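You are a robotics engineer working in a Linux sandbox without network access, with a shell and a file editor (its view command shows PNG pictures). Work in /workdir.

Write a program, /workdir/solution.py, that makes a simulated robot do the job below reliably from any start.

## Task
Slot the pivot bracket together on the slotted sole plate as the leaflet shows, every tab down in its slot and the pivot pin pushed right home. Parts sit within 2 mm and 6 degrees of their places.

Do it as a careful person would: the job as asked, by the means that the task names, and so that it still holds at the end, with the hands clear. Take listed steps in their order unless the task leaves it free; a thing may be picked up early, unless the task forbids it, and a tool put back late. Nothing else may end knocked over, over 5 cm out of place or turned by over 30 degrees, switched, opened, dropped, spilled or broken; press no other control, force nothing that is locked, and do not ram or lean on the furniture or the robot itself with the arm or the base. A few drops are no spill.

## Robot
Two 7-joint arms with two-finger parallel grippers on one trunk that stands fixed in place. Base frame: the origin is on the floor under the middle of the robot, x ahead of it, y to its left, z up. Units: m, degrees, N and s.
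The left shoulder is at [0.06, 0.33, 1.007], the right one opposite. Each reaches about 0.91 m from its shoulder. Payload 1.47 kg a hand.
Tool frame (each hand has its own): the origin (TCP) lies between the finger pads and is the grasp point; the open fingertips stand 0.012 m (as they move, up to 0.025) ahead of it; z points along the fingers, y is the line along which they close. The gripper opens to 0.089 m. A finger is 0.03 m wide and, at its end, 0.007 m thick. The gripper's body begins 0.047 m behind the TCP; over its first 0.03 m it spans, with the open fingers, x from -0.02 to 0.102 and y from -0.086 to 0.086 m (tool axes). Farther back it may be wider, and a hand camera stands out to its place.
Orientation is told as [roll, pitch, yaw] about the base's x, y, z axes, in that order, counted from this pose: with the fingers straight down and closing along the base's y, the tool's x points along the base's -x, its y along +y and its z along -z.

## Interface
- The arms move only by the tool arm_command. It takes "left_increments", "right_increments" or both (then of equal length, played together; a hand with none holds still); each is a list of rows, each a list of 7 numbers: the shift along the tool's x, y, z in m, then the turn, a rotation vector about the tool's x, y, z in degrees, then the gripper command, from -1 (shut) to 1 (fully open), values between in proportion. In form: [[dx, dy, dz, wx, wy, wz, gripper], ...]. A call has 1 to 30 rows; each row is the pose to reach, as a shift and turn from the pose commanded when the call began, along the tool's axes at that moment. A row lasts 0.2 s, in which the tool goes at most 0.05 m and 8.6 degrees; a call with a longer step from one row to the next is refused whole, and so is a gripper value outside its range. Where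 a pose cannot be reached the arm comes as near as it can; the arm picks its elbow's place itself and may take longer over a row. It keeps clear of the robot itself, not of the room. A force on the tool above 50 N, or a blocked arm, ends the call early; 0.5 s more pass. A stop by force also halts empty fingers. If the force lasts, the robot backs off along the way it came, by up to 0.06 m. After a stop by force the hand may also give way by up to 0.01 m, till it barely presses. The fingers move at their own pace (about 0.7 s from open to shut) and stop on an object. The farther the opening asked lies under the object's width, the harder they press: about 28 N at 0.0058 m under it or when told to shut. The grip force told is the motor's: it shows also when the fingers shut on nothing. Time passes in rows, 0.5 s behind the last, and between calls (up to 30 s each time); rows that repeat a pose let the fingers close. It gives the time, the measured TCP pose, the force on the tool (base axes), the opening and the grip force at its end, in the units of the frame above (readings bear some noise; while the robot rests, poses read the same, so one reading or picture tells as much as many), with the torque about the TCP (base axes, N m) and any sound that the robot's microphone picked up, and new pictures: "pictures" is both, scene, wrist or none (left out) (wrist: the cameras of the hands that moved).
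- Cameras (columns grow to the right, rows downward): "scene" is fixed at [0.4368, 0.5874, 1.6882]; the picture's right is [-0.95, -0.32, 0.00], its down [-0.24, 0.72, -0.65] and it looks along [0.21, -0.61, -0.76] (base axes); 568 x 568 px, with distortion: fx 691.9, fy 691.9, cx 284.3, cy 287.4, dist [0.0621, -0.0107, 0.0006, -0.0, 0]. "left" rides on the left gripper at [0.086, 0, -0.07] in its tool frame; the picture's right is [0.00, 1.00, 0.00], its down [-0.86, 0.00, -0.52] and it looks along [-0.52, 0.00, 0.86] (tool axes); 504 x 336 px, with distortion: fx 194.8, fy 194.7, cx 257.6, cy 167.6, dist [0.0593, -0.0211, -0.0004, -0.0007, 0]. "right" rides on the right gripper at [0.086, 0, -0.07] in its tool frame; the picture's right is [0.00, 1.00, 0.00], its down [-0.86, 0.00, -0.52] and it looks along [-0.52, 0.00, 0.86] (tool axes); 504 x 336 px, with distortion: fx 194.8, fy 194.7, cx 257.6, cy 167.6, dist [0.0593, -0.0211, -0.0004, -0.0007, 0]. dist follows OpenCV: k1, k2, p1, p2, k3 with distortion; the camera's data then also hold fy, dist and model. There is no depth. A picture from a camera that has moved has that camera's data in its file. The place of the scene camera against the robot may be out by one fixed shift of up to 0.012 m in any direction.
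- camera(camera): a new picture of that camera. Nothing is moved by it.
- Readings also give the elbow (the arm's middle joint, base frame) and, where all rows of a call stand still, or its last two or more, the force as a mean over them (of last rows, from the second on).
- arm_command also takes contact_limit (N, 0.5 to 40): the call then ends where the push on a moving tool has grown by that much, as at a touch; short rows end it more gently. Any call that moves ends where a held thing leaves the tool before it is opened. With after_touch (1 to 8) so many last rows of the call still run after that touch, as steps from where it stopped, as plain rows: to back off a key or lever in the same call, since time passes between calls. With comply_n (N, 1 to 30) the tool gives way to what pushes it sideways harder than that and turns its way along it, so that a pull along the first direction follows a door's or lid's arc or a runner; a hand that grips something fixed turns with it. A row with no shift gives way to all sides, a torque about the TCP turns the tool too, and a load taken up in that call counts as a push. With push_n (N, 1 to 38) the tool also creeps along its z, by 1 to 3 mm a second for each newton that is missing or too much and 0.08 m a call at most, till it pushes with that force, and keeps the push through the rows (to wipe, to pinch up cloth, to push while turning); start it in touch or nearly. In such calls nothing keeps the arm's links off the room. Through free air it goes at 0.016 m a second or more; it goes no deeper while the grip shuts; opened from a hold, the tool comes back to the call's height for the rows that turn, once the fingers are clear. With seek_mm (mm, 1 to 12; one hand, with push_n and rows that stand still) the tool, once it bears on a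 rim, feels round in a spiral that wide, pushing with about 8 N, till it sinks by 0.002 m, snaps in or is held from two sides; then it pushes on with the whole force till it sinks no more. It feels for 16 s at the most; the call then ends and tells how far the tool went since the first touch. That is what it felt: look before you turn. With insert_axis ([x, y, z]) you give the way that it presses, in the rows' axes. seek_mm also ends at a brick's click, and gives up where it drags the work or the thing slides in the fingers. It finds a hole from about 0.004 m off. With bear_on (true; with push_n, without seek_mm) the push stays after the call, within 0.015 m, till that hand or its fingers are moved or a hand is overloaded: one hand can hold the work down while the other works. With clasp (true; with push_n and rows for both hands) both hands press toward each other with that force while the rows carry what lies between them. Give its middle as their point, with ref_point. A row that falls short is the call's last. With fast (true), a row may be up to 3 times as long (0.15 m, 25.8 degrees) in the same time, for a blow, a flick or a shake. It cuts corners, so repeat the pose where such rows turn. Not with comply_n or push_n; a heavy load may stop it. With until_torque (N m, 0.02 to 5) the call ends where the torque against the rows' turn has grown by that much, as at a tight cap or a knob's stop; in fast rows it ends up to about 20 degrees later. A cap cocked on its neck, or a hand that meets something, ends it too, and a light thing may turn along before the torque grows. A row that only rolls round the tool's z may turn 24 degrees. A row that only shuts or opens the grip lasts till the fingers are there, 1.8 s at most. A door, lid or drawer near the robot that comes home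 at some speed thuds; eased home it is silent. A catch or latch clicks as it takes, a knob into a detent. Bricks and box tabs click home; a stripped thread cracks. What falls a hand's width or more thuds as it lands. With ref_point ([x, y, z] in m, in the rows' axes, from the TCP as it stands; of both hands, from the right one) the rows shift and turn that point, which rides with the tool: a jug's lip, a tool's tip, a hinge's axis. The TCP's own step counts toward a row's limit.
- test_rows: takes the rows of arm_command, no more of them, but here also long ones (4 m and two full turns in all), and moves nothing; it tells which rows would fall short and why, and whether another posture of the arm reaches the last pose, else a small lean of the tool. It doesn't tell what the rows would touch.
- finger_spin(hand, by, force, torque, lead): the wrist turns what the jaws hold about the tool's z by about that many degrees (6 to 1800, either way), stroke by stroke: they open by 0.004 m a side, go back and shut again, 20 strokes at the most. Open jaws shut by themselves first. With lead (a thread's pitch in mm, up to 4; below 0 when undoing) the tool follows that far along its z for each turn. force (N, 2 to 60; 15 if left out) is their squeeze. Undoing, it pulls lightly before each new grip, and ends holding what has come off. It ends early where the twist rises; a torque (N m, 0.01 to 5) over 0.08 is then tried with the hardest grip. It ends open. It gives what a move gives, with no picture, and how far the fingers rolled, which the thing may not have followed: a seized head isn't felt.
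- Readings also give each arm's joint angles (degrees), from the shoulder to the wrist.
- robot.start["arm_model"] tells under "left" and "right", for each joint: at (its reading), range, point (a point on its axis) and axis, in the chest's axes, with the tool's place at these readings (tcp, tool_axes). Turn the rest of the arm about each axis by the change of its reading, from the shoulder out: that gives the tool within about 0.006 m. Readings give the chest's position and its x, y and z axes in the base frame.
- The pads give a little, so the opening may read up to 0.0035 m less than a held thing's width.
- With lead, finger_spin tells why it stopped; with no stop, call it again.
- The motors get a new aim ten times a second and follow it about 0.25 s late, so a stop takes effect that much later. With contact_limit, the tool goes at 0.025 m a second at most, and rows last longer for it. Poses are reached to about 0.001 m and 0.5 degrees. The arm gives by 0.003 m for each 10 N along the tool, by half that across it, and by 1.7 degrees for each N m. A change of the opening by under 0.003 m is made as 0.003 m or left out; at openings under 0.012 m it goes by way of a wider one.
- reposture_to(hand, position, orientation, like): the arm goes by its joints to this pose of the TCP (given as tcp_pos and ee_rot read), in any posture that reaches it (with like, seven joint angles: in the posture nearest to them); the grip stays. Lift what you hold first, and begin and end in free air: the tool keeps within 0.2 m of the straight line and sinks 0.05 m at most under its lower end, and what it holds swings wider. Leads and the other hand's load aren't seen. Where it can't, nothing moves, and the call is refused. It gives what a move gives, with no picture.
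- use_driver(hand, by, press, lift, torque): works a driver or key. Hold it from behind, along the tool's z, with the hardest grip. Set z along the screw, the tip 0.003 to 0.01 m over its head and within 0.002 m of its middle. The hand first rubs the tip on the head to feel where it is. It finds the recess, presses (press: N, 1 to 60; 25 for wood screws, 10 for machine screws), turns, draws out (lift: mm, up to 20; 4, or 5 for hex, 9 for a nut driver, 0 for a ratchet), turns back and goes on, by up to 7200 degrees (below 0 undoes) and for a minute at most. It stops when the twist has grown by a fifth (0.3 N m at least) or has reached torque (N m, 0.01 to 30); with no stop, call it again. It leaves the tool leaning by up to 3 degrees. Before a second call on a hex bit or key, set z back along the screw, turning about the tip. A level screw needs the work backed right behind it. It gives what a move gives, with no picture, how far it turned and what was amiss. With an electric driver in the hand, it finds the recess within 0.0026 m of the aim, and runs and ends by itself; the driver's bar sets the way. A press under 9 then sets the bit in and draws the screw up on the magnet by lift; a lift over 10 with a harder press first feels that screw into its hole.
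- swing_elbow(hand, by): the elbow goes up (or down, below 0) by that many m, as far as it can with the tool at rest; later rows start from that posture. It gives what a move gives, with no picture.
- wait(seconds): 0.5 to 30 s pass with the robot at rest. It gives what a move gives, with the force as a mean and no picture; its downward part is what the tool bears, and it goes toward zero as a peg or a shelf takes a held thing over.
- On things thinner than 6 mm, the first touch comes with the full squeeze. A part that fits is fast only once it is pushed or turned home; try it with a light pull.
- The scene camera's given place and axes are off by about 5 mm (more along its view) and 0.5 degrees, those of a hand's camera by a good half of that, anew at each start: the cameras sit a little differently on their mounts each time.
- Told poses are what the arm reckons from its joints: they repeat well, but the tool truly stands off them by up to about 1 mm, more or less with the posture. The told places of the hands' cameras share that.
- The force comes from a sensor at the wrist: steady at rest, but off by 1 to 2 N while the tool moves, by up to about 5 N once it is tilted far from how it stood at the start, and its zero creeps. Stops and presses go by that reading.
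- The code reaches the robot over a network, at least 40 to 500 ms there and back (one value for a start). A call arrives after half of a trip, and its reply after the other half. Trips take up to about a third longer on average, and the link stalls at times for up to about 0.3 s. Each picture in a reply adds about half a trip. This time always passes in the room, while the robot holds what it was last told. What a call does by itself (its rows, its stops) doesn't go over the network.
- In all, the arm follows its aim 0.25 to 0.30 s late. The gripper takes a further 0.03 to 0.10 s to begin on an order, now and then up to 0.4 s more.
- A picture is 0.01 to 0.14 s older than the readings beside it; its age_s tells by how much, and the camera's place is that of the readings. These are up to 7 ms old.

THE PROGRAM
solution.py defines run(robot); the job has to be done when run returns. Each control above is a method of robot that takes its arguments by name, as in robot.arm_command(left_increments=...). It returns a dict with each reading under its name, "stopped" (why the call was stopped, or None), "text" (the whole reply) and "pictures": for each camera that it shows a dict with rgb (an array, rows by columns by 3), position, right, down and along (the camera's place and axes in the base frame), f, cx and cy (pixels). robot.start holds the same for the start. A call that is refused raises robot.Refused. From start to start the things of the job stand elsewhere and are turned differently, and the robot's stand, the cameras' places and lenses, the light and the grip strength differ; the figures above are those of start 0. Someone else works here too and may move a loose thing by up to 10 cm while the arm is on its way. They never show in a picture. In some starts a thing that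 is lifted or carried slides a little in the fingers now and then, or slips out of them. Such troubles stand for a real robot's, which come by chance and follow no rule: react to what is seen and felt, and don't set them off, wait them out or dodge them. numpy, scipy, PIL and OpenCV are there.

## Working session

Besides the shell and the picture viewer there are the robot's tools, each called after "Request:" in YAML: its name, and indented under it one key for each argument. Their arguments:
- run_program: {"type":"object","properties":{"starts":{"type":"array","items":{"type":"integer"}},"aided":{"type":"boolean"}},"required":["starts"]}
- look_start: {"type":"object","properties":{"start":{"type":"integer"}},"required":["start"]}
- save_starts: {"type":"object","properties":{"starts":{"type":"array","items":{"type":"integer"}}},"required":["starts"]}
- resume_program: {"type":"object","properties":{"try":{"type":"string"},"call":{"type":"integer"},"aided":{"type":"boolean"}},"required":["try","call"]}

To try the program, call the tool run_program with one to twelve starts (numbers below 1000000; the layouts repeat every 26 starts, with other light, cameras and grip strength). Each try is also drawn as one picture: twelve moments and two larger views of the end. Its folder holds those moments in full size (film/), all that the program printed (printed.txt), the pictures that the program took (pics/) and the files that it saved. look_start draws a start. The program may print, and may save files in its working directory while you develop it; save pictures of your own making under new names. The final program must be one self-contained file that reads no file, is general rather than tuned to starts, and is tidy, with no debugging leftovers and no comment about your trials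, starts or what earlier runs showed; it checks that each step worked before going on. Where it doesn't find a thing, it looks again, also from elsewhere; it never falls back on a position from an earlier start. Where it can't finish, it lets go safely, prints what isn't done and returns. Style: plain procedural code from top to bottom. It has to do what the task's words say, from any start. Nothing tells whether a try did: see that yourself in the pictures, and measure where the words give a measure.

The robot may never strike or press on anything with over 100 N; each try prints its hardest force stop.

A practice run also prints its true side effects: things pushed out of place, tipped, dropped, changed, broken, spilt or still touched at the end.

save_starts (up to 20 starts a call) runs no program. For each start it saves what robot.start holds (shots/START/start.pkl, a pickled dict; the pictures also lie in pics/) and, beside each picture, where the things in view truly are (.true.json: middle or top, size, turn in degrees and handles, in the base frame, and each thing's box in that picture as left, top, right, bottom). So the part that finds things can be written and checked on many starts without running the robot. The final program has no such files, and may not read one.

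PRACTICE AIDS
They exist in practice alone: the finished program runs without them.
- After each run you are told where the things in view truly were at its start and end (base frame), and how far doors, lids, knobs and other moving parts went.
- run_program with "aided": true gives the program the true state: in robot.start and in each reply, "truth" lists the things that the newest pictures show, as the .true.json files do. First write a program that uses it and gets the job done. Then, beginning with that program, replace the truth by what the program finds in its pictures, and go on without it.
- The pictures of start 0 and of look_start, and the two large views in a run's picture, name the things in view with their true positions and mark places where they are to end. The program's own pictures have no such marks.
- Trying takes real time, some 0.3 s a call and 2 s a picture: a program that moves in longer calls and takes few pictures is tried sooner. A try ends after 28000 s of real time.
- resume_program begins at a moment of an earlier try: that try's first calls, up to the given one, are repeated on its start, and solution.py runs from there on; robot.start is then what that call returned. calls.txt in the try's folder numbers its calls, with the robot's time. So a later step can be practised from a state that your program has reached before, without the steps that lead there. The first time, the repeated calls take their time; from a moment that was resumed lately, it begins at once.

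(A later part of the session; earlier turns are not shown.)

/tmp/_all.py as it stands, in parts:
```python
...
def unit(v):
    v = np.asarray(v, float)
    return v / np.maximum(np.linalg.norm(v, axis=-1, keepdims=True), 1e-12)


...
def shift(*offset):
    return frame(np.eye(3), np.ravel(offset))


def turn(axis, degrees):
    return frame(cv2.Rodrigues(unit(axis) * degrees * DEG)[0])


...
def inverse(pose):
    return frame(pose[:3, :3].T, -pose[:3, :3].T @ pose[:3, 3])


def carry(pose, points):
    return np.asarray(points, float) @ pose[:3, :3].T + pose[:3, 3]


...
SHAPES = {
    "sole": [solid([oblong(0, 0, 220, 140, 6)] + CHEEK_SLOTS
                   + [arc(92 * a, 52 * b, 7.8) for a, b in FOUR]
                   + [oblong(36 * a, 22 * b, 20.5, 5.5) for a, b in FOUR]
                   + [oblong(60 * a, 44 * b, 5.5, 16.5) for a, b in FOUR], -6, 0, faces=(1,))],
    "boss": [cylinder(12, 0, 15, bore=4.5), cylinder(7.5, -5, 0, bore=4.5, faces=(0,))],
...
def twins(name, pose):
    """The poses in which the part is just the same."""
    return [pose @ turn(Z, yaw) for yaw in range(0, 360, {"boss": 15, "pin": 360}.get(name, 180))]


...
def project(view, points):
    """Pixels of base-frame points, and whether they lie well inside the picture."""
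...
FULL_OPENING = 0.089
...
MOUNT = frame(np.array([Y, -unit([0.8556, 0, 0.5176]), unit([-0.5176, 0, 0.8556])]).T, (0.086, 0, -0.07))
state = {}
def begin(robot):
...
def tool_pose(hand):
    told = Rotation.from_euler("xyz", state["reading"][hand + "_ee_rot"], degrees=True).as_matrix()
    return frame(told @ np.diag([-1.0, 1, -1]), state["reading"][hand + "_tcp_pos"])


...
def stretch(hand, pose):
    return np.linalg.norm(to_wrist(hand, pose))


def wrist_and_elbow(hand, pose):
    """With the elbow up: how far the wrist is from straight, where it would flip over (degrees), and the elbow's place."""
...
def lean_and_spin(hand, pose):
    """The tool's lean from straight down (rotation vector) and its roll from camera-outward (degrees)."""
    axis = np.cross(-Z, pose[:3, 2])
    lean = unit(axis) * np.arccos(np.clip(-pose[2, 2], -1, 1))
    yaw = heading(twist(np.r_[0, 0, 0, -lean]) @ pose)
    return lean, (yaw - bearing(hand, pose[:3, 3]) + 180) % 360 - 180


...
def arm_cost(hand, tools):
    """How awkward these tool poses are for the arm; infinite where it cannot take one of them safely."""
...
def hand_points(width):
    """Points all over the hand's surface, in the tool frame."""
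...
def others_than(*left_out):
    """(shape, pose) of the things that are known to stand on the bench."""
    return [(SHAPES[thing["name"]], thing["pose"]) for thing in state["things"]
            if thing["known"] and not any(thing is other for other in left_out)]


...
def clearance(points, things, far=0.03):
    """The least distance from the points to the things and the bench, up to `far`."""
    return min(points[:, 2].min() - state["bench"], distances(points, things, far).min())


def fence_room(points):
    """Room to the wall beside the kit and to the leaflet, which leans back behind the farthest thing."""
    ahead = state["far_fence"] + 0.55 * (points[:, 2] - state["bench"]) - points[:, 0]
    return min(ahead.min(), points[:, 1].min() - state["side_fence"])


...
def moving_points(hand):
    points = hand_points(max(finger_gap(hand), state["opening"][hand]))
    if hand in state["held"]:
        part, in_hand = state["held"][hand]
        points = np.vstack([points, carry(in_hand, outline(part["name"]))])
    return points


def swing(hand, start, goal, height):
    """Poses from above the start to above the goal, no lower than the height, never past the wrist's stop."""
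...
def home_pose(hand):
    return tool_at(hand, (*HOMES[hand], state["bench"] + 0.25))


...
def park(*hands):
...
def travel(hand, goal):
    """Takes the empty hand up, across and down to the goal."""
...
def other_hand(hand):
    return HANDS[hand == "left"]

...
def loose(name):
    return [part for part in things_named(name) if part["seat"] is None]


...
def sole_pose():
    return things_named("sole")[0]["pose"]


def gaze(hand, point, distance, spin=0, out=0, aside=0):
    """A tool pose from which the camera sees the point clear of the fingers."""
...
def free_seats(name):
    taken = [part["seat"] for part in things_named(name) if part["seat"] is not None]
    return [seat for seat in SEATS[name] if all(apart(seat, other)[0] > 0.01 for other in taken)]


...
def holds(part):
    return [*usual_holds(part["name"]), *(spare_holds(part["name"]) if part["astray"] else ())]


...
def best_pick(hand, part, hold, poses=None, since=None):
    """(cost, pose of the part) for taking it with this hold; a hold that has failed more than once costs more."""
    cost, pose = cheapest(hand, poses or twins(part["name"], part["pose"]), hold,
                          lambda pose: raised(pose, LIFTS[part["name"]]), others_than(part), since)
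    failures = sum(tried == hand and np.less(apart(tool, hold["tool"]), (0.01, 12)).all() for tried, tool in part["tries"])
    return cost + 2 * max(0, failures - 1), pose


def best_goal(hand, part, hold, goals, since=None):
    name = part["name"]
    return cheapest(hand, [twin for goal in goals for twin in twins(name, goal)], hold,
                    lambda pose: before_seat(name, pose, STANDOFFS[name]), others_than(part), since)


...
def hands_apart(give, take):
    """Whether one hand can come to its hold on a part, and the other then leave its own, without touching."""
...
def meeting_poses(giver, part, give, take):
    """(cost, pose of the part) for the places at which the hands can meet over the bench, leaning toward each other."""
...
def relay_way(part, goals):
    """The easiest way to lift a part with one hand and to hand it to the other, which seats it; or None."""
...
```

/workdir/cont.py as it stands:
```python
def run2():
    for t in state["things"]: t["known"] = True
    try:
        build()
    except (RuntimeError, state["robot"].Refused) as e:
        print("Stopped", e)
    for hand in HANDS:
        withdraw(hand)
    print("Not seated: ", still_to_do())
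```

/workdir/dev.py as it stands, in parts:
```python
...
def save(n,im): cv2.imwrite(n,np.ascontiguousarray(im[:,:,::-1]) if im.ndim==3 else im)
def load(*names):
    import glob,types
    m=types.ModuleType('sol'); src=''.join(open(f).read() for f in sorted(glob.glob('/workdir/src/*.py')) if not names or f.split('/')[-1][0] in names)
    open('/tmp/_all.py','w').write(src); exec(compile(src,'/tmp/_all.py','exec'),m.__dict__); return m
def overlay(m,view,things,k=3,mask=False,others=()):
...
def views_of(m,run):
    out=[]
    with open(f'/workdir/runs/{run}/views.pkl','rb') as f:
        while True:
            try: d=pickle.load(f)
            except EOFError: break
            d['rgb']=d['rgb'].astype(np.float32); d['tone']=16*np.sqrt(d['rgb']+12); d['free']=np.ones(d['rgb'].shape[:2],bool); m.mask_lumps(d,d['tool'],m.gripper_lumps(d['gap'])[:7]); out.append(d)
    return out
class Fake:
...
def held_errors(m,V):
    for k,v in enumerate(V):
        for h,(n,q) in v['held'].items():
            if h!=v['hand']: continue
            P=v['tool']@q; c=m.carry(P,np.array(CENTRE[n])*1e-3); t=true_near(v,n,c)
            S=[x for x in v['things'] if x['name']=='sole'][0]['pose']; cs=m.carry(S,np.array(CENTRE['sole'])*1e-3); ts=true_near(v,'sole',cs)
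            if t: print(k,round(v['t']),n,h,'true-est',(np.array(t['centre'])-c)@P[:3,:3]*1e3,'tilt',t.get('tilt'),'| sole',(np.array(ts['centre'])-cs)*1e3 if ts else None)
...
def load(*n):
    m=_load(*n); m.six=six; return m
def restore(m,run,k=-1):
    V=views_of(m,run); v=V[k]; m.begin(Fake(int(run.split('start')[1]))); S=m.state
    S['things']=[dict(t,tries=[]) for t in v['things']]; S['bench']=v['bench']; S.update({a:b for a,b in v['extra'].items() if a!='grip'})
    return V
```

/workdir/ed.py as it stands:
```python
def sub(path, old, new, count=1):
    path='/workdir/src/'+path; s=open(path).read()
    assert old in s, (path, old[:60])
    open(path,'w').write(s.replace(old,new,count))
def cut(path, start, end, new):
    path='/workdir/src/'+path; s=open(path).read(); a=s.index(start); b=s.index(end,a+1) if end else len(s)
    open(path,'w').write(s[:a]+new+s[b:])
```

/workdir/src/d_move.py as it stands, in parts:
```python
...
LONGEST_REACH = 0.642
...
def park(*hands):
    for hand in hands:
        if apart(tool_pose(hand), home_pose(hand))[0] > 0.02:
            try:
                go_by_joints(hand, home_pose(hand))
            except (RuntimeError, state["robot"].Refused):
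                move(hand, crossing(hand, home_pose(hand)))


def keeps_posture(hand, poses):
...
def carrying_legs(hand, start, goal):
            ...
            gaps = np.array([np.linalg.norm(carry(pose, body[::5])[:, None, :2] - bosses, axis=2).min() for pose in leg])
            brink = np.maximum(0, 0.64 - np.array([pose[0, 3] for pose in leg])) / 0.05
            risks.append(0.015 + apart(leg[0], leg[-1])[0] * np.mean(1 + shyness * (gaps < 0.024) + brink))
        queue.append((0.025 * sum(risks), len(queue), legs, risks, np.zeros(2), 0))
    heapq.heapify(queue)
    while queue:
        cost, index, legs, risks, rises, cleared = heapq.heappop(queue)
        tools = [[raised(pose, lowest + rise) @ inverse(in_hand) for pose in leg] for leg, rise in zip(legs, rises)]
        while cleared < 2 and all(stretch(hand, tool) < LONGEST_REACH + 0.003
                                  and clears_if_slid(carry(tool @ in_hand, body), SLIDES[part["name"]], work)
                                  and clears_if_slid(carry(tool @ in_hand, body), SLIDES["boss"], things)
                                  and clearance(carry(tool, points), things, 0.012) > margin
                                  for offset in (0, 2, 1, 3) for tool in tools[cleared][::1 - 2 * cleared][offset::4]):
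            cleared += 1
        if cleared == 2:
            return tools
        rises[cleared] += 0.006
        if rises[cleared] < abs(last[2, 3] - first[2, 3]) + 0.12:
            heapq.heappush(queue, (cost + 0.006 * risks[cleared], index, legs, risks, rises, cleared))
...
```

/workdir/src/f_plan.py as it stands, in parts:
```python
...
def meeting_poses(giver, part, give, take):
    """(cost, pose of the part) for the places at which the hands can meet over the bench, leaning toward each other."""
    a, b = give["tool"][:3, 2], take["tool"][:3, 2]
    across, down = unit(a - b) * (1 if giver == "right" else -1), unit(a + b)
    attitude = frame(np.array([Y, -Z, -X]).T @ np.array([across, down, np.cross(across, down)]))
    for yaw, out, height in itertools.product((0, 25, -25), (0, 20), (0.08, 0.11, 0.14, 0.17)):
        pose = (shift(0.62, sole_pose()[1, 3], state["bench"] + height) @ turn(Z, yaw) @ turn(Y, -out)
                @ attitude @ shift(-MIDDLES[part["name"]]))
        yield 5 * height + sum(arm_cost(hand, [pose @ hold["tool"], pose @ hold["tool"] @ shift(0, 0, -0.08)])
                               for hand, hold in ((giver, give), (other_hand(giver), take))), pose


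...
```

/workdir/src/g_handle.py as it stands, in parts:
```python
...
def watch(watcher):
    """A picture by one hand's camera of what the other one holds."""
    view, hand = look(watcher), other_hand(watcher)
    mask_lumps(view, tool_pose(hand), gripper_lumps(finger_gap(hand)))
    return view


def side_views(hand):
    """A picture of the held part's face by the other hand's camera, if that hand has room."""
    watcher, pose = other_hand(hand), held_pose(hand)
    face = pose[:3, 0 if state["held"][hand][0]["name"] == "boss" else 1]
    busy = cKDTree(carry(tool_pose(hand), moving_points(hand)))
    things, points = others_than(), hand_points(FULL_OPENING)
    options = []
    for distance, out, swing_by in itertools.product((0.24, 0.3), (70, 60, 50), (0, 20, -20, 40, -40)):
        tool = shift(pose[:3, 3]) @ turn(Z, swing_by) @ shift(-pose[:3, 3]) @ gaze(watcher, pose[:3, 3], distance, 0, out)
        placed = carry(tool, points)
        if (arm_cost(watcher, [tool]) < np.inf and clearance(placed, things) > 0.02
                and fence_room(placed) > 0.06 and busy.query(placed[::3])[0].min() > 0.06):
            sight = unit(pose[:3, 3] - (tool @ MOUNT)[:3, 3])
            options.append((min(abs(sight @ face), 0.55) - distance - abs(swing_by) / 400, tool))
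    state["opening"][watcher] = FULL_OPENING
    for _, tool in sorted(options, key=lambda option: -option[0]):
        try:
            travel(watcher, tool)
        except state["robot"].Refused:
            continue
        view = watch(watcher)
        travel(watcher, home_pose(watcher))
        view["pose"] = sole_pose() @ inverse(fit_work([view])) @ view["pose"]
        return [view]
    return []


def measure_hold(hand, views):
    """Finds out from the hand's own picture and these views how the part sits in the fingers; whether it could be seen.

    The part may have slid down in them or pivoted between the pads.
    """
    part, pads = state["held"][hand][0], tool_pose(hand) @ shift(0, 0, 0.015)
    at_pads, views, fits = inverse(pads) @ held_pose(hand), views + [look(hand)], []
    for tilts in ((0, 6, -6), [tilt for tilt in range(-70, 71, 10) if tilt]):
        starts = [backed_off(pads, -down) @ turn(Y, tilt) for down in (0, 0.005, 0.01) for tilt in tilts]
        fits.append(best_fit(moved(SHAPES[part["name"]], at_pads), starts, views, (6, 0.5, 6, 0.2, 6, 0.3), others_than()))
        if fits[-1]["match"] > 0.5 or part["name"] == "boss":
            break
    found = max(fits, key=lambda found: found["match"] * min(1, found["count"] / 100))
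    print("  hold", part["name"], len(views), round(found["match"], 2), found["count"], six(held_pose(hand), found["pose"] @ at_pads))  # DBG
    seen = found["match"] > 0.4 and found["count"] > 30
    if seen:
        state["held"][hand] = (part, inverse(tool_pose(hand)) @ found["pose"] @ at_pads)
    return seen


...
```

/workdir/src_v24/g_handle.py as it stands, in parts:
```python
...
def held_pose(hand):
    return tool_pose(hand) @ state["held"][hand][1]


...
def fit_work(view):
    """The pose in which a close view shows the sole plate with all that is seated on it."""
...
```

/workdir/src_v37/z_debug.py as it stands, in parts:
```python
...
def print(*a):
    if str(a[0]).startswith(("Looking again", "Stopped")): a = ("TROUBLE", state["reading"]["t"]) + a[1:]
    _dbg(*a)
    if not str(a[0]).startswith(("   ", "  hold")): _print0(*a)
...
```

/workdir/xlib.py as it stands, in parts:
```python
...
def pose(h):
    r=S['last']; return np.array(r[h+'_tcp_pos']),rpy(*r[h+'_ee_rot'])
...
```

```bash
cd /workdir; grep -v "look #\|still\|feel" runs/039_start116/log.txt | cut -c1-165 | sed -n '1,48p'; grep "feel" runs/039_start116/log.txt | sed -n '20,30p'
```

```text
   == cheek right [ 0.703 -0.159  0.765] lean 15 w 0.005 cost 5.2 to [ 0.635 -0.009  0.791]
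       954.0 r n3 [ 0.623 -0.047  0.949] e[-0.1  0.1 -0.4] a0.0 F[-0.4, 0.6, 0.0] T[-0.07, -0.05, -0.02] w16.8 q7 45 el-0.25 s0.585 q6 72 pred 72 -0.24  
   by joints right 958.8 [ 12.  34.   2.  76.   8.  58. -36.] [ 0.    -0.001  0.   ] [ 0.49  0.15 -0.27 -0.12 -0.06 -0.25] None
       961.0 r n4 [ 0.718 -0.143  0.839] e[ 0.4 -0.3  0.5] a0.3 F[-0.2, 0.8, 0.1] T[-0.1, -0.03, -0.04] w88.8 q7 -38 el-0.28 s0.560 q6 43 pred 45 -0.28  
   part fit cheek 0.81 122 [-0.61 -0.27  0.37  0.    0.   -0.19]
       962.9 r n2 [ 0.719 -0.144  0.84 ] e[ 0.2  0.1 -0.1] a0.2 F[-0.2, 0.9, 0.1] T[-0.11, -0.02, -0.04] w17.3 q7 -38 el-0.28 s0.561 q6 43 pred 45 -0.28  
       963.9 r n1 [ 0.718 -0.144  0.824] e[ 0.  -0.1 -0.3] a0.4 F[-0.3, 0.6, 0.0] T[-0.08, -0.03, -0.04] w17.3 q7 -38 el-0.28 s0.558 q6 42 pred 43 -0.28  
       966.0 r n1 [ 0.718 -0.144  0.789] e[-0.5  0.5  0.2] a0.4 F[-0.4, 0.8, 0.1] T[-0.09, -0.03, -0.04] w17.3 q7 -38 el-0.28 s0.556 q6 36 pred 40 -0.27 {'contact_li
       967.3 r n2 [ 0.717 -0.143  0.789] e[ 0.3 -0.3  0.1] a0.0 F[-0.3, 0.7, 0.4] T[-0.1, -0.03, -0.04] w4.8 q7 -38 el-0.28 s0.554 q6 36 pred 39 -0.27  
   carry heights [6, 106] goal 78 via [ 0.677 -0.121]
       975.4 r n5 [ 0.717 -0.143  0.833] e[ 0.  -0.1  0.1] a0.1 F[-0.5, 0.8, -1.5] T[-0.07, -0.1, -0.04] w4.8 q7 -37 el-0.28 s0.557 q6 41 pred 44 -0.28  
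       977.9 r n9 [ 0.677 -0.121  0.825] e[ 1.  -0.2 -0.2] a0.5 F[-0.1, 0.7, -1.1] T[-0.11, -0.07, -0.01] w4.8 q7 12 el-0.24 s0.596 q6 67 pred 66 -0.25  
       980.7 r n11 [ 0.677 -0.121  0.933] e[-0.5 -0.3  0.1] a0.1 F[-0.4, 0.6, -1.4] T[-0.07, -0.1, -0.01] w4.8 q7 13 el-0.24 s0.618 q6 81 pred 81 -0.25  
       984.0 r n13 [ 0.635 -0.061  0.918] e[-0.5  0.3 -0.3] a0.6 F[-0.4, 0.5, -0.9] T[-0.15, -0.09, -0.02] w4.8 q7 66 el-0.26 s0.586 q6 79 pred 67 -0.28  
       985.0 r n2 [ 0.635 -0.061  0.905] e[-0.5  0.5  0.3] a0.1 F[-0.4, 0.9, -0.4] T[-0.23, -0.11, 0.0] w4.8 q7 65 el-0.26 s0.584 q6 77 pred 66 -0.28  
       991.8 l n30 [0.592 0.031 1.004] e[-0.2 -0.8 -1.3] a0.5 F[-0.8, -0.3, 0.0] T[0.03, -0.1, 0.08] w88.8 q7 121 el0.30 s0.472 q6 39 pred 41 0.29  
  hold cheek 2 0.81 89 [-0.29 -0.27 -0.3   0.3   0.23  0.24]
       993.9 l n2 [0.592 0.031 1.002] e[-0.1  0.3  0.1] a0.1 F[-0.7, -0.4, -0.1] T[0.04, -0.08, 0.07] w16.3 q7 121 el0.30 s0.473 q6 39 pred 41 0.29  
       995.1 l n2 [ 0.61  -0.008  0.971] e[-0.8 -0.4 -0.6] a0.3 F[-0.3, -0.5, -0.3] T[0.05, -0.04, 0.04] w16.3 q7 125 el0.29 s0.491 q6 34 pred 37 0.27  
       997.1 l n1 [ 0.61  -0.008  0.936] e[0.3 0.4 0.6] a0.2 F[-0.4, -0.2, 0.1] T[0.03, -0.05, 0.04] w16.3 q7 122 el0.28 s0.483 q6 29 pred 32 0.27 {'contact_limit': 
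       998.6 l n2 [ 0.61  -0.008  0.936] e[-0.3 -0.3  0.2] a0.2 F[-2.0, -0.7, 0.6] T[0.03, -0.03, -0.01] w4.8 q7 122 el0.28 s0.482 q6 29 pred 32 0.27  
       999.8 r n2 [ 0.636 -0.061  0.905] e[-0.2  0.3  0.1] a0.0 F[-0.1, 0.8, 0.9] T[-0.16, -0.04, 0.0] w16.8 q7 65 el-0.26 s0.584 q6 77 pred 66 -0.28  
      1001.5 r n4 [ 0.635 -0.061  0.95 ] e[-0.1 -0.3  0.2] a0.0 F[-0.5, 0.9, 0.7] T[-0.16, -0.08, -0.02] w16.8 q7 69 el-0.26 s0.594 q6 82 pred 69 -0.28  
   carry heights [-20, -64] goal -76 via [ 0.636 -0.012]
      1006.0 l n6 [ 0.61  -0.008  0.954] e[ 0.  -0.2  0.6] a0.1 F[-0.6, -0.6, -1.5] T[0.1, -0.06, 0.07] w4.8 q7 124 el0.28 s0.486 q6 32 pred 34 0.27  
      1010.6 l n20 [ 0.636 -0.012  0.964] e[ 0.2  0.  -0.6] a0.3 F[-0.8, -0.4, -1.7] T[0.06, -0.12, 0.01] w4.8 q7 40 el0.23 s0.614 q6 76 pred 76 0.21  
      1012.5 l n6 [ 0.636 -0.012  0.91 ] e[-0.1  0.2 -0.1] a0.3 F[0.1, -0.5, -1.9] T[0.08, 0.0, 0.02] w4.8 q7 42 el0.24 s0.599 q6 68 pred 68 0.21  
      1014.0 l n4 [ 0.633 -0.009  0.91 ] e[-0.4 -0.4  1. ] a0.2 F[-0.5, -0.2, -1.4] T[0.03, -0.07, 0.02] w4.8 q7 25 el0.26 s0.565 q6 57 pred 55 0.22  
      1015.0 l n2 [ 0.633 -0.009  0.898] e[ 0.4  0.4 -0.4] a0.3 F[-0.3, -0.6, -1.2] T[0.1, -0.04, 0.04] w4.8 q7 25 el0.26 s0.563 q6 55 pred 53 0.22  
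   by joints right 1018.6 [ 64.  11.  -6. 127. -91.  60. 134.] [-0.011 -0.016  0.008] [-0.8   0.31  0.17 -0.14 -0.   -0.06] None
      1019.6 r n2 [0.489 0.019 0.903] e[-0.  -0.3 -0.6] a0.2 F[-0.6, 0.6, 0.1] T[-0.02, 0.01, -0.08] w88.8 q7 141 el-0.21 s0.369 q6 60 pred 16 -0.20  
      1020.9 r n2 [0.489 0.019 0.949] e[-0.1 -0.6 -0.3] a0.3 F[-0.8, 0.9, 0.1] T[-0.04, -0.03, -0.12] w88.8 q7 134 el-0.24 s0.368 q6 60 pred 19 -0.22  
   by joints right 1024.4 [  5. -18.  -0. 131.   0.  66.  -0.] [-0. -0. -0.] [-0.48 -0.24  0.01 -0.1   0.1   0.2 ] None
      1025.2 r n1 [ 0.44  -0.3    0.989] e[-0.6 -0.   0.2] a0.5 F[0.2, 0.6, -0.1] T[-0.08, 0.02, -0.02] w88.8 q7 0 el-0.33 s0.381 q6 66 pred 66 -0.33  
   sole fit 0.79 1076 [ 0.27  0.94 -0.18  0.   -0.12  0.08]
  hold cheek 2 0.82 123 [ 3.22  0.2  -7.15  0.14 -5.73  0.13]
   held fit cheek 0.95 44 [ 0.57 -0.03 -2.78 -0.05 -0.26  0.01]
   sole fit 0.75 1233 [-0.08 -0.13  0.08 -0.02 -0.04 -0.03]
      1027.0 l n2 [ 0.632 -0.008  0.905] e[-0.4  0.1 -0.3] a0.4 F[0.2, -0.4, -1.5] T[0.06, 0.03, 0.02] w4.8 q7 28 el0.27 s0.539 q6 46 pred 45 0.23  
   by joints right 1043.3 [ 64.  11.  -6. 127. -91.  61. 134.] [-0.01  -0.016  0.008] [ 0.5   0.34  0.25  0.06 -0.2   0.05] None
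      1044.5 r n2 [0.489 0.019 0.88 ] e[ 0.1 -0.6  0.2] a0.1 F[-0.6, 0.8, 0.3] T[-0.02, 0.02, -0.11] w88.8 q7 143 el-0.20 s0.371 q6 60 pred 15 -0.18  
      1045.7 r n2 [0.489 0.019 0.949] e[ 0.2 -0.4  0.2] a0.1 F[-0.6, 0.7, 0.0] T[-0.04, -0.01, -0.1] w88.8 q7 133 el-0.24 s0.368 q6 60 pred 20 -0.22  
   by joints right 1049.2 [  4. -18.   0. 131.   0.  66.   0.] [-0.  0. -0.] [-0.59 -0.15  0.41  0.1   0.   -0.2 ] None
      1050.0 r n1 [ 0.44  -0.3    0.989] e[-0.4 -0.3  0.5] a0.4 F[-0.1, 0.8, 0.1] T[-0.1, 0.01, -0.01] w88.8 q7 0 el-0.33 s0.381 q6 66 pred 66 -0.33  
   sole fit 0.78 1041 [-0.35  0.6  -0.51 -0.04 -0.05  0.13]
  hold cheek 2 0.68 106 [-4.48  0.11 -0.74 -0.08  4.51 -0.26]
      1052.9 l n9 [ 0.632 -0.007  0.905] e[-0.4  0.2 -0.1] a0.4 F[-0.5, -0.4, -1.7] T[0.07, -0.06, 0.03] w4.8 q7 27 el0.27 s0.540 q6 46 pred 45 0.23  
   by joints right 1056.5 [ 60.  12.  -2. 126. -91.  61. 134.] [-0.008 -0.017  0.008] [ 0.02  0.36  0.4   0.08 -0.1   0.08] None
      feel 0 [-0.  -0.2 53.8 -0.3  0.2 -0.2] [ 0.1 -0.1 -0.1] [ 0.02  0.01 -0.  ]
      feel 0 [-0.4 -0.4 51.  -0.2  0.2 -0.2] [-0.1 -0.1  0.1] [ 0.03 -0.04 -0.  ]
      feel 0 [-0.1 -0.2 48.6  0.2 -0.1  0.3] [ 0.3  0.1 -0.4] [-0.02  0.06  0.  ]
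      feel 0 [ 0.5  0.9 46.   0.2 -0.1  0.3] [ 0.6 -0.1 -0.3] [ 0.04  0.1  -0.01]
      feel 0 [-0.4 -0.6 43.5 -0.3  0.2 -0.2] [-0.2 -0.1 -0.4] [ 0.01 -0.04 -0.  ]
      feel 0 [-0.2 -0.  41.2  0.2 -0.1 -0.2] [ 0.1 -0.4  0.2] [ 0.08 -0.02 -0.02]
      feel 0 [-0.1  0.  38.4  0.1 -0.1 -0.1] [ 0.1 -0.5 -0.7] [ 0.1   0.02 -0.01]
      feel 0 [-0.3 -0.3 36.  -0.2  0.1  0.3] [-0.4 -0.1 -0.2] [ 0.01 -0.07 -0.  ]
      feel 0 [-0.6 -0.  35.5 -0.2  0.2 -0.2] [0.9 0.2 2.9] [0.04 0.07 0.  ]
      feel 1 [-0.4 -0.4 35.1  0.2  0.2 -0.1] [-0.4  0.1  4.2] [-0.11  0.07  0.02]
      feel 0 [ 0.   0.3 35.1 -0.2  0.1  0.4] [-1.2  0.2  3.5] [-0.04 -0.01  0.  ]
```

```bash
cd /workdir; cat > q.py <<'E'
from dev import *
m=load(*'abcdefghy')
V=views_of(m,'039_start116'); ims=[]
held_errors(m,V[:16])
for k in (3,4,6,7):
    v=V[k]; h,(n,q)=list(v['held'].items())[0]; T=[w['tool'] for w in V[k:k+2] if w['hand']==h][0]
    q=[w for w in V[k+1:] if w['held']][1 if v['hand']!=h else 0]['held'][h][1]
    im=overlay(m,v,[(m.SHAPES[n],T@q)],k=3); u=(m.project(v,(T@q)[:3,3])[0]*3).astype(int)
    im=np.pad(im,((250,250),(250,250),(0,0))); ims.append(im[u[1]+50:u[1]+450,u[0]+50:u[0]+450])
save('v/a.png',np.vstack([np.hstack(ims[:2]),np.hstack(ims[2:4])]))
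E
python3 q.py
```

```text
2 992 cheek right true-est [-0.73 -0.25  0.99] tilt 43 | sole [0.61 0.3  1.21]
4 1025 cheek left true-est [ 0.18 -0.81  1.09] tilt 1 | sole [0.61 0.3  1.21]
5 1025 cheek left true-est [-1.91 -0.98  8.48] tilt 1 | sole [0.61 0.3  1.21]
7 1050 cheek left true-est [-2.4  -0.63  8.62] tilt 5 | sole [0.51 0.41 1.21]
9 1063 cheek left true-est [ 1.85 -0.57  9.11] tilt 5 | sole [0.51 0.41 1.21]
10 1063 cheek left true-est [-1.75 -0.57 15.06] tilt 5 | sole [0.51 0.41 1.21]
12 1093 cheek left true-est [-2.09 -0.29 16.11] tilt 2 | sole [0.24 0.08 1.21]
14 1159 cheek left true-est [-1.11 -1.04 18.49] tilt 1 | sole [0.24 0.08 1.21]
15 1159 cheek left true-est [-3.07 -0.87 18.39] tilt 1 | sole [0.24 0.08 1.21]
```

View /workdir/v/a.png

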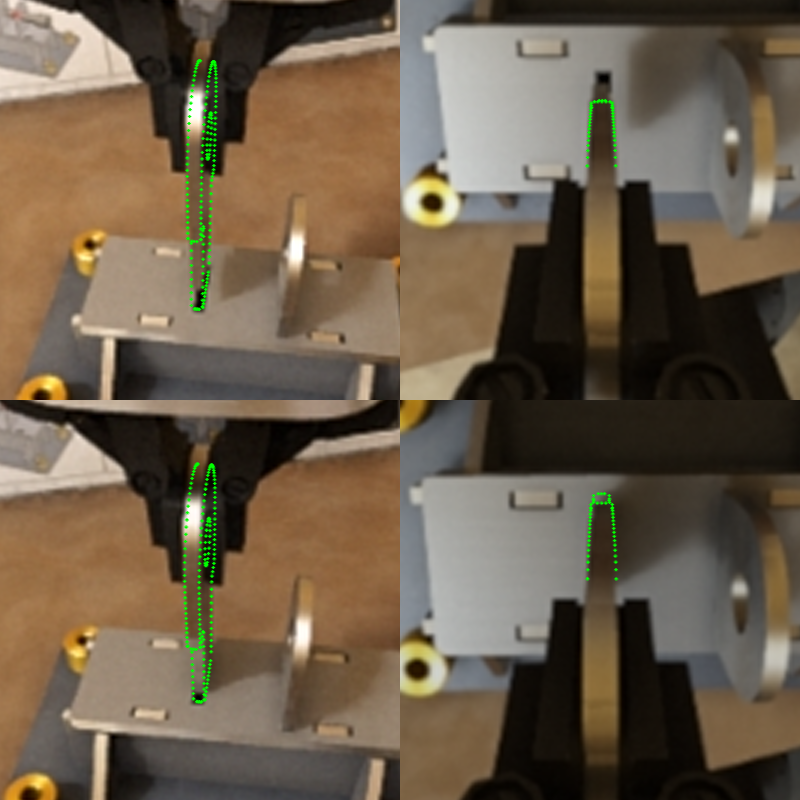

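```bash
cd /workdir; cat > q.py <<'E'
from dev import *
import itertools
m=load(*'abcdefghy')
V=restore(m,'039_start116',4); S=m.state; v=V[4]; n,q=v['held']['left']; T=v['tool']; pose=T@q
hand,watcher='left','right'; face=pose[:3,1]; print(face,S['side_fence'])
busy=m.cKDTree(m.carry(T,m.hand_points(.005))); things=m.others_than(); points=m.hand_points(m.FULL_OPENING)
for distance,out,sw in itertools.product((0.24,0.3),(70,50,35),(0,20,40,60)):
    tool=m.shift(pose[:3,3])@m.turn(m.Z,sw)@m.shift(-pose[:3,3])@m.gaze(watcher,pose[:3,3],distance,0,out)
    placed=m.carry(tool,points); sight=m.unit(pose[:3,3]-(tool@m.MOUNT)[:3,3]); b,e=m.wrist_and_elbow(watcher,tool)
    print(distance,out,sw,'cost %.1f bend %d el %.2f str %.2f clr %.3f fence %.2f busy %.3f face %.2f'%(m.arm_cost(watcher,[tool]),b,e[1],m.stretch(watcher,tool),m.clearance(placed,things),m.fence_room(placed),busy.query(placed[::3])[0].min(),abs(sight@face)))
E
python3 q.py
```

```text
[-0.3  -0.96 -0.  ] -0.3823504481183217
0.24 70 0 cost inf bend -68 el -0.25 str 0.27 clr 0.030 fence 0.13 busy 0.085 face 0.56
0.24 70 20 cost inf bend -30 el -0.30 str 0.28 clr 0.030 fence 0.03 busy 0.088 face 0.71
0.24 70 40 cost inf bend 16 el -0.33 str 0.37 clr 0.030 fence -0.04 busy 0.083 face 0.77
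0.24 70 60 cost inf bend 44 el -0.36 str 0.50 clr 0.030 fence -0.06 busy 0.086 face 0.74
0.24 50 0 cost inf bend -18 el -0.31 str 0.30 clr 0.030 fence 0.17 busy 0.039 face 0.37
0.24 50 20 cost inf bend 1 el -0.31 str 0.33 clr 0.030 fence 0.08 busy 0.051 face 0.47
0.24 50 40 cost inf bend 28 el -0.32 str 0.40 clr 0.030 fence 0.02 busy 0.056 face 0.51
0.24 50 60 cost inf bend 50 el -0.33 str 0.50 clr 0.030 fence -0.00 busy 0.060 face 0.49
0.24 35 0 cost inf bend 14 el -0.31 str 0.38 clr 0.030 fence 0.21 busy 0.006 face 0.20
0.24 35 20 cost inf bend 25 el -0.31 str 0.40 clr 0.030 fence 0.14 busy 0.009 face 0.25
0.24 35 40 cost inf bend 41 el -0.31 str 0.46 clr 0.030 fence 0.09 busy 0.018 face 0.27
0.24 35 60 cost inf bend 57 el -0.31 str 0.53 clr 0.030 fence 0.08 busy 0.024 face 0.26
0.3 70 0 cost inf bend -65 el -0.28 str 0.21 clr 0.030 fence 0.11 busy 0.112 face 0.56
0.3 70 20 cost inf bend -19 el -0.32 str 0.24 clr 0.030 fence -0.01 busy 0.124 face 0.71
0.3 70 40 cost inf bend 26 el -0.35 str 0.36 clr 0.030 fence -0.08 busy 0.127 face 0.77
0.3 70 60 cost inf bend 48 el -0.37 str 0.50 clr 0.030 fence -0.11 busy 0.129 face 0.74
0.3 50 0 cost inf bend -7 el -0.34 str 0.28 clr 0.030 fence 0.15 busy 0.064 face 0.37
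0.3 50 20 cost inf bend 11 el -0.33 str 0.32 clr 0.030 fence 0.05 busy 0.071 face 0.47
0.3 50 40 cost inf bend 36 el -0.33 str 0.40 clr 0.030 fence -0.01 busy 0.082 face 0.51
0.3 50 60 cost inf bend 54 el -0.34 str 0.52 clr 0.030 fence -0.03 busy 0.093 face 0.49
0.3 35 0 cost inf bend 24 el -0.32 str 0.39 clr 0.030 fence 0.20 busy 0.007 face 0.20
0.3 35 20 cost inf bend 34 el -0.32 str 0.41 clr 0.030 fence 0.12 busy 0.016 face 0.25
0.3 35 40 cost inf bend 49 el -0.32 str 0.47 clr 0.030 fence 0.08 busy 0.033 face 0.27
0.3 35 60 cost inf bend 62 el -0.32 str 0.55 clr 0.030 fence 0.06 busy 0.044 face 0.26
```

```bash
cd /workdir; cat > q.py <<'E'
from ed import *
cut('g_handle.py','def side_views(','def measure_hold','''def watching_poses(watcher):
    """Poses from which this hand's camera sees the face of the part in the other hand, the best first."""
    hand = other_hand(watcher)
    pose, busy = held_pose(hand), cKDTree(carry(tool_pose(hand), moving_points(hand)))
    things, points, options = others_than(), hand_points(FULL_OPENING)[::3], []
    for distance, spin, out, aside, glance in itertools.product(
            (0.24, 0.3), (0, 50, -50, 100, -100), (10, 30, 50, 70), (0, 25, -25, 50, -50), (0, 28, -28)):
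        camera = gaze(watcher, pose[:3, 3], distance, spin, out, aside) @ MOUNT @ turn(Y, glance)
        sight, tool = unit(pose[:3, 3] - camera[:3, 3]) @ pose[:3, :3], camera @ inverse(MOUNT)
        facing = np.hypot(*sight[:2]) if state["held"][hand][0]["name"] == "boss" else abs(sight[1])
        if facing > 0.35:
            options.append((arm_cost(watcher, [tool]) / 15 + distance + abs(glance) / 400 - min(facing, 0.65), tool))
    for cost, tool in sorted(options, key=lambda option: option[0]):
        placed = carry(tool, points)
        if cost < np.inf and fence_room(placed) > 0.05 and busy.query(placed)[0].min() > 0.06 and clearance(placed, things) > 0.02:
            yield tool


def side_views(hand):
    """A picture of the held part's face by the other hand's camera, if that hand has room."""
    watcher = other_hand(hand)
    state["opening"][watcher] = FULL_OPENING
    for tool in itertools.islice(watching_poses(watcher), 5):
        try:
            travel(watcher, tool)
        except state["robot"].Refused:
            continue
        view = watch(watcher)
        travel(watcher, home_pose(watcher))
        view["pose"] = sole_pose() @ inverse(fit_work([view])) @ view["pose"]
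        return [view]
    return []


''')
sub('g_handle.py','''    part, pads = state["held"][hand][0], tool_pose(hand) @ shift(0, 0, 0.015)
''','''    if not views:
        return False
    part, pads = state["held"][hand][0], tool_pose(hand) @ shift(0, 0, 0.015)
''')
E
python3 q.py; cat > t15.py <<'E'
"""watching poses for all held parts of logged runs"""
from dev import *
import time,sys,glob,collections
m=load(*'abcdefghy'); R=[]
for f in sorted(glob.glob('runs/03[69]*/views.pkl')):
    run=f[5:-10]; m.begin(Fake(int(run.split('start')[1]))); S=m.state; seen=set()
    with open(f,'rb') as g:
      while True:
        try: v=pickle.load(g)
        except EOFError: break
        h=v['hand']
        if h not in v['held'] or len(v['held'])>1: continue
        n,q=v['held'][h]; key=(n,tuple(np.round((v['tool']@q)[:2,3],2)))
        if key in seen: continue
        seen.add(key)
        S['things']=[dict(t,tries=[]) for t in v['things']]; S['bench']=v['bench']; S.update({a:b for a,b in v['extra'].items() if a!='grip'})
        S['held']={h:([t for t in S['things'] if t['in hand']][0],q)}; m.tool_pose=lambda x:v['tool']; m.finger_gap=lambda x:v['gap']; S['opening'][h]=0
        t=time.time(); w=m.other_hand(h); T=next(m.watching_poses(w),None); P=v['tool']@q
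        if T is None: R.append((n,h,-1,0,0,run)); continue
        s=m.unit(P[:3,3]-(T@m.MOUNT)[:3,3])@P[:3,:3]
        R.append((n,h,np.hypot(*s[:2]) if n=='boss' else abs(s[1]),m.arm_cost(w,[T]),time.time()-t,run))
for n in m.NEEDED:
  for h in m.HANDS:
    A=np.array([r[2:5] for r in R if r[:2]==(n,h)])
    if len(A): print(n,h,len(A),'facing',np.sort(A[:,0])[:6],'cost max %.1f'%A[:,1].max(),'t %.1f'%A[:,2].max())
E
python3 t15.py
```

```text
boss left 17 facing [0.63 0.63 0.63 0.63 0.64 0.64] cost max 0.6 t 0.2
boss right 23 facing [0.63 0.63 0.63 0.63 0.63 0.63] cost max 1.1 t 0.3
long rib left 20 facing [0.68 0.69 0.69 0.7  0.7  0.7 ] cost max 0.6 t 0.1
cross rib left 16 facing [0.66 0.7  0.72 0.72 0.74 0.75] cost max 0.7 t 0.1
cross rib right 4 facing [0.67 0.69 0.83 0.92] cost max 0.5 t 0.2
deck right 8 facing [0.62 0.72 0.73 0.75 0.78 0.89] cost max 0.5 t 0.1
cheek left 3 facing [0.49 0.49 0.76] cost max 0.8 t 0.1
cheek right 18 facing [0.67 0.68 0.68 0.76 0.83 0.83] cost max 0.9 t 0.2
pin right 8 facing [0.53 0.58 0.63 0.65 0.68 0.73] cost max 0.7 t 0.1
```

```bash
cd /workdir; cat > q.py <<'E'
from ed import *
sub('g_handle.py','''        if cost < np.inf and fence_room(placed) > 0.05 and busy.query(placed)[0].min() > 0.06 and clearance(placed, things) > 0.02:
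            yield tool
''','''        if (cost < np.inf and fence_room(placed) > 0.05 and clearance(placed, things) > 0.02
                and all(busy.query(carry(on_way, points), distance_upper_bound=0.06)[0].min() > 0.06
                        for on_way in swing(watcher, tool, home_pose(watcher), 0)[::2])):
            yield tool
''')
sub('g_handle.py','''        except state["robot"].Refused:
            continue
        view = watch''','''        except (RuntimeError, state["robot"].Refused):
            park(watcher)
            continue
        view = watch''')
E
python3 q.py; python3 t15.py; grep -n "elbow would meet\|elbow swung" -B6 runs/039_start116/log.txt | tail -24 | cut -c1-170
```

```text
boss left 17 facing [0.63 0.63 0.63 0.64 0.64 0.64] cost max 0.6 t 0.2
boss right 23 facing [0.63 0.63 0.63 0.63 0.63 0.63] cost max 1.1 t 0.3
long rib left 20 facing [0.68 0.69 0.69 0.7  0.7  0.7 ] cost max 0.6 t 0.1
cross rib left 16 facing [0.59 0.6  0.63 0.64 0.67 0.74] cost max 0.5 t 0.1
cross rib right 4 facing [0.67 0.69 0.83 0.92] cost max 0.5 t 0.2
deck right 8 facing [0.62 0.7  0.73 0.79 0.83 0.89] cost max 0.4 t 0.2
cheek left 3 facing [0.47 0.47 0.48] cost max 0.8 t 0.2
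cheek right 18 facing [0.67 0.68 0.68 0.76 0.83 0.83] cost max 0.9 t 0.2
pin right 8 facing [0.53 0.58 0.63 0.65 0.68 0.73] cost max 0.7 t 0.1
373-      1389.7 r n1 [ 0.747 -0.084  0.765] e[-0.3  0.1  0.7] a0.1 F[0.7, 0.6, 0.6] T[-0.09, 0.13, 0.0] w64.0 q7 111 el-0.25 s0.619 q6 53 pred 55 -0.25 {'contact_limit':
374-      1391.2 r n2 [ 0.747 -0.084  0.766] e[-0.1 -0.1  0.1] a0.0 F[1.0, 0.5, 0.5] T[-0.03, 0.14, -0.01] w52.0 q7 111 el-0.25 s0.619 q6 53 pred 55 -0.25  
375-   carry heights [0, 0] goal 1 via [ 0.666 -0.211]
376-      1393.4 r n5 [ 0.747 -0.084  0.804] e[ 0.3  0.5 -0.8] a0.0 F[0.7, 0.4, -1.2] T[-0.02, 0.13, 0.0] w52.0 q7 112 el-0.26 s0.619 q6 56 pred 58 -0.26  
377-      1395.7 r n7 [ 0.687 -0.176  0.804] e[-0.1 -0.9 -0.5] a0.4 F[0.7, 0.4, -1.0] T[-0.03, 0.14, 0.02] w52.0 q7 68 el-0.31 s0.587 q6 62 pred 65 -0.29  
378-      1396.7 r n1 [ 0.678 -0.19   0.804] e[0.1 0.1 0.2] a0.3 F[0.5, 0.4, -1.2] T[-0.04, 0.12, 0.01] w52.0 q7 62 el-0.31 s0.583 q6 64 pred 66 -0.30  
379:   elbow swung 1397.7 [0.3111, -0.3139, 1.167] None
380:TROUBLE 1397.7 a move was cut short (the elbow would meet the wall)
```

```bash
cd /workdir; python3 - <<'E'
from ed import *
sub('d_move.py','''all(stretch(hand, tool) < LONGEST_REACH + 0.003
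''','''all(stretch(hand, tool) < LONGEST_REACH + 0.003
                                  and wrist_and_elbow(hand, tool)[1][1] > state["side_fence"] + 0.08
''')
E
cat > q.py <<'E'
from dev import *
import time
m=load(*'abcdefghy')
V=restore(m,'039_start116'); S=m.state
p=m.loose('cheek')[0]; p['known']=True; print(p['pose'])
goals=[m.sole_pose()@s for s in m.free_seats('cheek')]
for hand in m.HANDS:
    print(hand,'pick',[(round(h['width']*1e3),np.round(h['tool'][:3,2],1).tolist(),round(h['cost']+c,1)) for h in m.holds(p) for c in [m.best_pick(hand,p,h)[0]] if c<np.inf][:12])
    print(hand,'put',[(round(h['width']*1e3),np.round(h['tool'][:3,2],1).tolist(),round(h['cost']+c,1)) for h in m.holds(p) for c in [m.best_goal(hand,p,h,goals)[0]] if c<np.inf][:12])
print(m.relay_way(p,goals))
E
python3 q.py | sed 's/np.float64//g'
```

```text
[[-0.97 -0.    0.24  0.74]
 [ 0.24  0.    0.97 -0.1 ]
 [-0.    1.   -0.    0.74]
 [ 0.    0.    0.    1.  ]]
left pick []
left put [(5, [0.0, 0.0, -1.0], (0.0)), (5, [0.1, 0.0, -1.0], (0.0)), (5, [0.2, 0.0, -1.0], (0.2)), (5, [0.3, 0.0, -1.0], (0.4)), (5, [0.3, 0.0, -0.9], (0.6)), (5, [0.4, 0.0, -0.9], (1.4)), (52, [-0.0, 0.9, -0.5], (3.4)), (52, [-0.0, 0.9, -0.5], (4.2))]
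right pick [(30, [0.0, 1.0, -0.0], (3.5)), (30, [0.0, 1.0, -0.0], (4.5)), (52, [0.0, 1.0, 0.3], (2.3)), (30, [0.0, 1.0, 0.3], (2.8)), (52, [0.0, 1.0, 0.3], (3.4)), (30, [0.0, 1.0, 0.3], (3.8)), (52, [0.0, 0.9, 0.5], (3.7)), (30, [0.0, 0.9, 0.5], (4.5)), (52, [0.0, 0.9, 0.5], (4.7)), (30, [0.0, 0.9, 0.5], (5.5))]
right put [(5, [0.0, 0.0, -1.0], (0.1)), (5, [0.1, 0.0, -1.0], (0.1)), (5, [0.2, 0.0, -1.0], (0.2)), (5, [0.3, 0.0, -1.0], (0.4)), (5, [0.3, 0.0, -0.9], (0.7)), (5, [0.4, 0.0, -0.9], (1.1)), (5, [0.5, 0.0, -0.9], (1.5)), (5, [0.6, 0.0, -0.8], (2.0)), (5, [0.7, 0.0, -0.7], (1.9)), (5, [-0.7, 0.0, -0.7], (3.4))]
None
```

```bash
cd /workdir; cat >> q.py <<'E'
G=[h for h in m.holds(p) if m.best_pick('right',p,h)[0]<np.inf]; T=[h for h in m.holds(p) if m.best_goal('left',p,h,goals)[0]<np.inf]
things=m.others_than(p); n=0
for g in G:
  for t in T:
    for tw in m.twins('cheek',np.eye(4)):
        tt=dict(t,tool=tw@t['tool']); d=g['tool'][:3,2]@tt['tool'][:3,2]
        if -0.75<d<0.6 and m.hands_apart(g,tt) and n<4:
            n+=1; print(g['width'],g['tool'][:3,2],tt['tool'][:3,2])
            for c,P in list(m.meeting_poses('right',p,g,tt))[3::4]:
                a,b=P@g['tool'],P@tt['tool']
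                print('   %.1f'%c,'R %.1f el %.2f bend %d spin %d'%(m.arm_cost('right',[a]),m.wrist_and_elbow('right',a)[1][1],m.wrist_and_elbow('right',a)[0],m.lean_and_spin('right',a)[1]),'L %.1f bend %d spin %d'%(m.arm_cost('left',[b]),m.wrist_and_elbow('left',b)[0],m.lean_and_spin('left',b)[1]),[round(m.clearance(m.carry(P@h['tool'],m.hand_points(h['width']+.012)),things),3) for h in (g,tt)])
print(n)
E
python3 q.py | sed 's/np.float64//g' | tail -n +10 | head -16
```

```text
0.03 [ 0.  1. -0.] [ 0.  0. -1.]
   inf R inf el -0.30 bend 44 spin 64 L 0.0 bend 43 spin 30 [(0.03), (0.03)]
   inf R 0.4 el -0.30 bend 23 spin 72 L 0.4 bend 20 spin 22 [(0.029), (0.03)]
   inf R 0.4 el -0.29 bend 63 spin 89 L 0.8 bend 17 spin 56 [(0.03), (0.03)]
   inf R inf el -0.30 bend 49 spin 98 L inf bend -4 spin 48 [(0.029), (0.03)]
   inf R 0.7 el -0.29 bend 18 spin 38 L 0.0 bend 62 spin 5 [(0.03), (0.03)]
   inf R inf el -0.28 bend -4 spin 46 L 0.0 bend 47 spin -2 [(0.029), (0.03)]
0.03 [ 0.  1. -0.] [ 0.  0. -1.]
   inf R inf el -0.30 bend 44 spin 64 L 2.3 bend 43 spin -149 [(0.03), (0.03)]
   inf R 0.4 el -0.30 bend 23 spin 72 L 3.1 bend 20 spin -157 [(0.029), (0.03)]
   inf R 0.4 el -0.29 bend 63 spin 89 L 1.8 bend 17 spin -123 [(0.03), (0.03)]
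   inf R inf el -0.30 bend 49 spin 98 L inf bend -4 spin -131 [(0.029), (0.03)]
   inf R 0.7 el -0.29 bend 18 spin 38 L inf bend 62 spin -174 [(0.03), (0.03)]
   inf R inf el -0.28 bend -4 spin 46 L inf bend 47 spin 177 [(0.029), (0.03)]
0.03 [ 0.  1. -0.] [ 0.09  0.   -1.  ]
   inf R inf el -0.30 bend 44 spin 59 L 0.0 bend 43 spin 30 [(0.03), (0.03)]
```

```bash
cd /workdir; python3 - <<'E'
from ed import *
sub('f_plan.py','''    for yaw, out, height in itertools.product((0, 25, -25), (0, 20), (0.08, 0.11, 0.14, 0.17)):
        pose = (shift(0.62, sole_pose()[1, 3], state["bench"] + height) @''','''    for aside, yaw, out, height in itertools.product((0, 0.1), (0, 25, -25), (0, 20), (0.08, 0.11, 0.14, 0.17)):
        pose = (shift(0.62, sole_pose()[1, 3] + aside, state["bench"] + height) @''')
E
cat > q.py <<'E'
from dev import *
import time
m=load(*'abcdefghy')
V=restore(m,'039_start116'); S=m.state
p=m.loose('cheek')[0]; p['known']=True
goals=[m.sole_pose()@s for s in m.free_seats('cheek')]
t=time.time(); w=m.relay_way(p,goals); print(w and (w['cost'],w['meeting'][:3,3]),time.time()-t, len(V))
E
python3 q.py; python3 mkres.py 039_start116 $(( $(grep -c "look #" runs/039_start116/log.txt) - 1 )) cont.py
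```

```text
(np.float64(3.024635735547664), array([0.62, 0.07, 0.85])) 0.5227222442626953 48
947 1515.0 s camera
```

Request:
resume_program:
  try: "039_start116"
  call: 947
  aided: true

```text
start 116: the program ran to its end; ended at 1828 s after 215 calls; force stops 0; side effects: none; picture: runs/040_start116/film.png
truly, at the start (base frame, m): slotted sole plate middle [0.706, -0.028, 0.743], turned -107.0 degrees; long rib middle [0.71, 0.195, 0.771], turned -90.0 degrees; sloped cross rib middle [0.61, 0.195, 0.769], turned -90.0 degrees; round-topped cheek plate middle [0.765, -0.247, 0.799], turned -90.0 degrees; long rib middle [0.76, 0.195, 0.771], turned -90.0 degrees; sloped cross rib middle [0.66, 0.195, 0.769], turned -90.0 degrees; round-topped cheek plate middle [0.765, -0.333, 0.799], turned -90.0 degrees; narrow deck plate middle [0.67, -0.29, 0.765], turned -90.0 degrees; threaded weld boss middle [0.851, 0.026, 0.75], turned -90.0 degrees; threaded weld boss middle [0.567, 0.225, 0.75], turned 13.0 degrees; threaded weld boss middle [0.546, 0.044, 0.75], turned 4.0 degrees; threaded weld boss middle [0.616, -0.183, 0.75], turned 82.0 degrees; pivot pin middle [0.584, -0.29, 0.764], turned 0.0 degrees; orange star knob middle [0.57, 0.585, 0.754], turned 0.0 degrees; blue stop pin middle [0.587, 0.516, 0.768], turned -90.0 degrees; red spacer block middle [0.575, 0.684, 0.75], turned -90.0 degrees
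truly, at the end (base frame, m): slotted sole plate middle [0.63, -0.028, 0.743], turned -107.0 degrees; long rib middle [0.608, -0.021, 0.766], turned -107.0 degrees; sloped cross rib middle [0.612, -0.085, 0.763], turned -17.0 degrees; round-topped cheek plate middle [0.635, -0.007, 0.795], turned -17.0 degrees; long rib middle [0.651, -0.034, 0.766], turned -107.0 degrees; sloped cross rib middle [0.647, 0.03, 0.763], turned -17.0 degrees; round-topped cheek plate middle [0.624, -0.046, 0.795], turned -17.0 degrees; narrow deck plate middle [0.63, -0.027, 0.789], turned -107.0 degrees; threaded weld boss middle [0.706, 0.045, 0.751], turned -47.0 degrees; threaded weld boss middle [0.607, 0.075, 0.751], turned -48.0 degrees; threaded weld boss middle [0.552, -0.1, 0.751], turned 14.0 degrees; threaded weld boss middle [0.652, -0.131, 0.751], turned 73.0 degrees; pivot pin middle [0.63, -0.027, 0.821], turned -17.0 degrees; blue stop pin middle [0.643, 0.404, 0.768], turned -90.0 degrees; short frame tube middle [0.76, 0.401, 0.752], turned 0.0 degrees
  part seen pin [ 0.58 -0.3 ] 6 5022 [0.69, 0.69, 0.69, 0.69, 0.69, 0.69, 0.69, 0.69] (797, array([ 0.584, -0.3  ,  0.763]), 131)
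  part seen pin [ 0.55 -0.21] 6 7580 [0.58, 0.58, 0.58, 0.58, 0.58, 0.58, 0.58, 0.58] (808, array([ 0.551, -0.207,  0.749]), 7)
Not seated:  []
```

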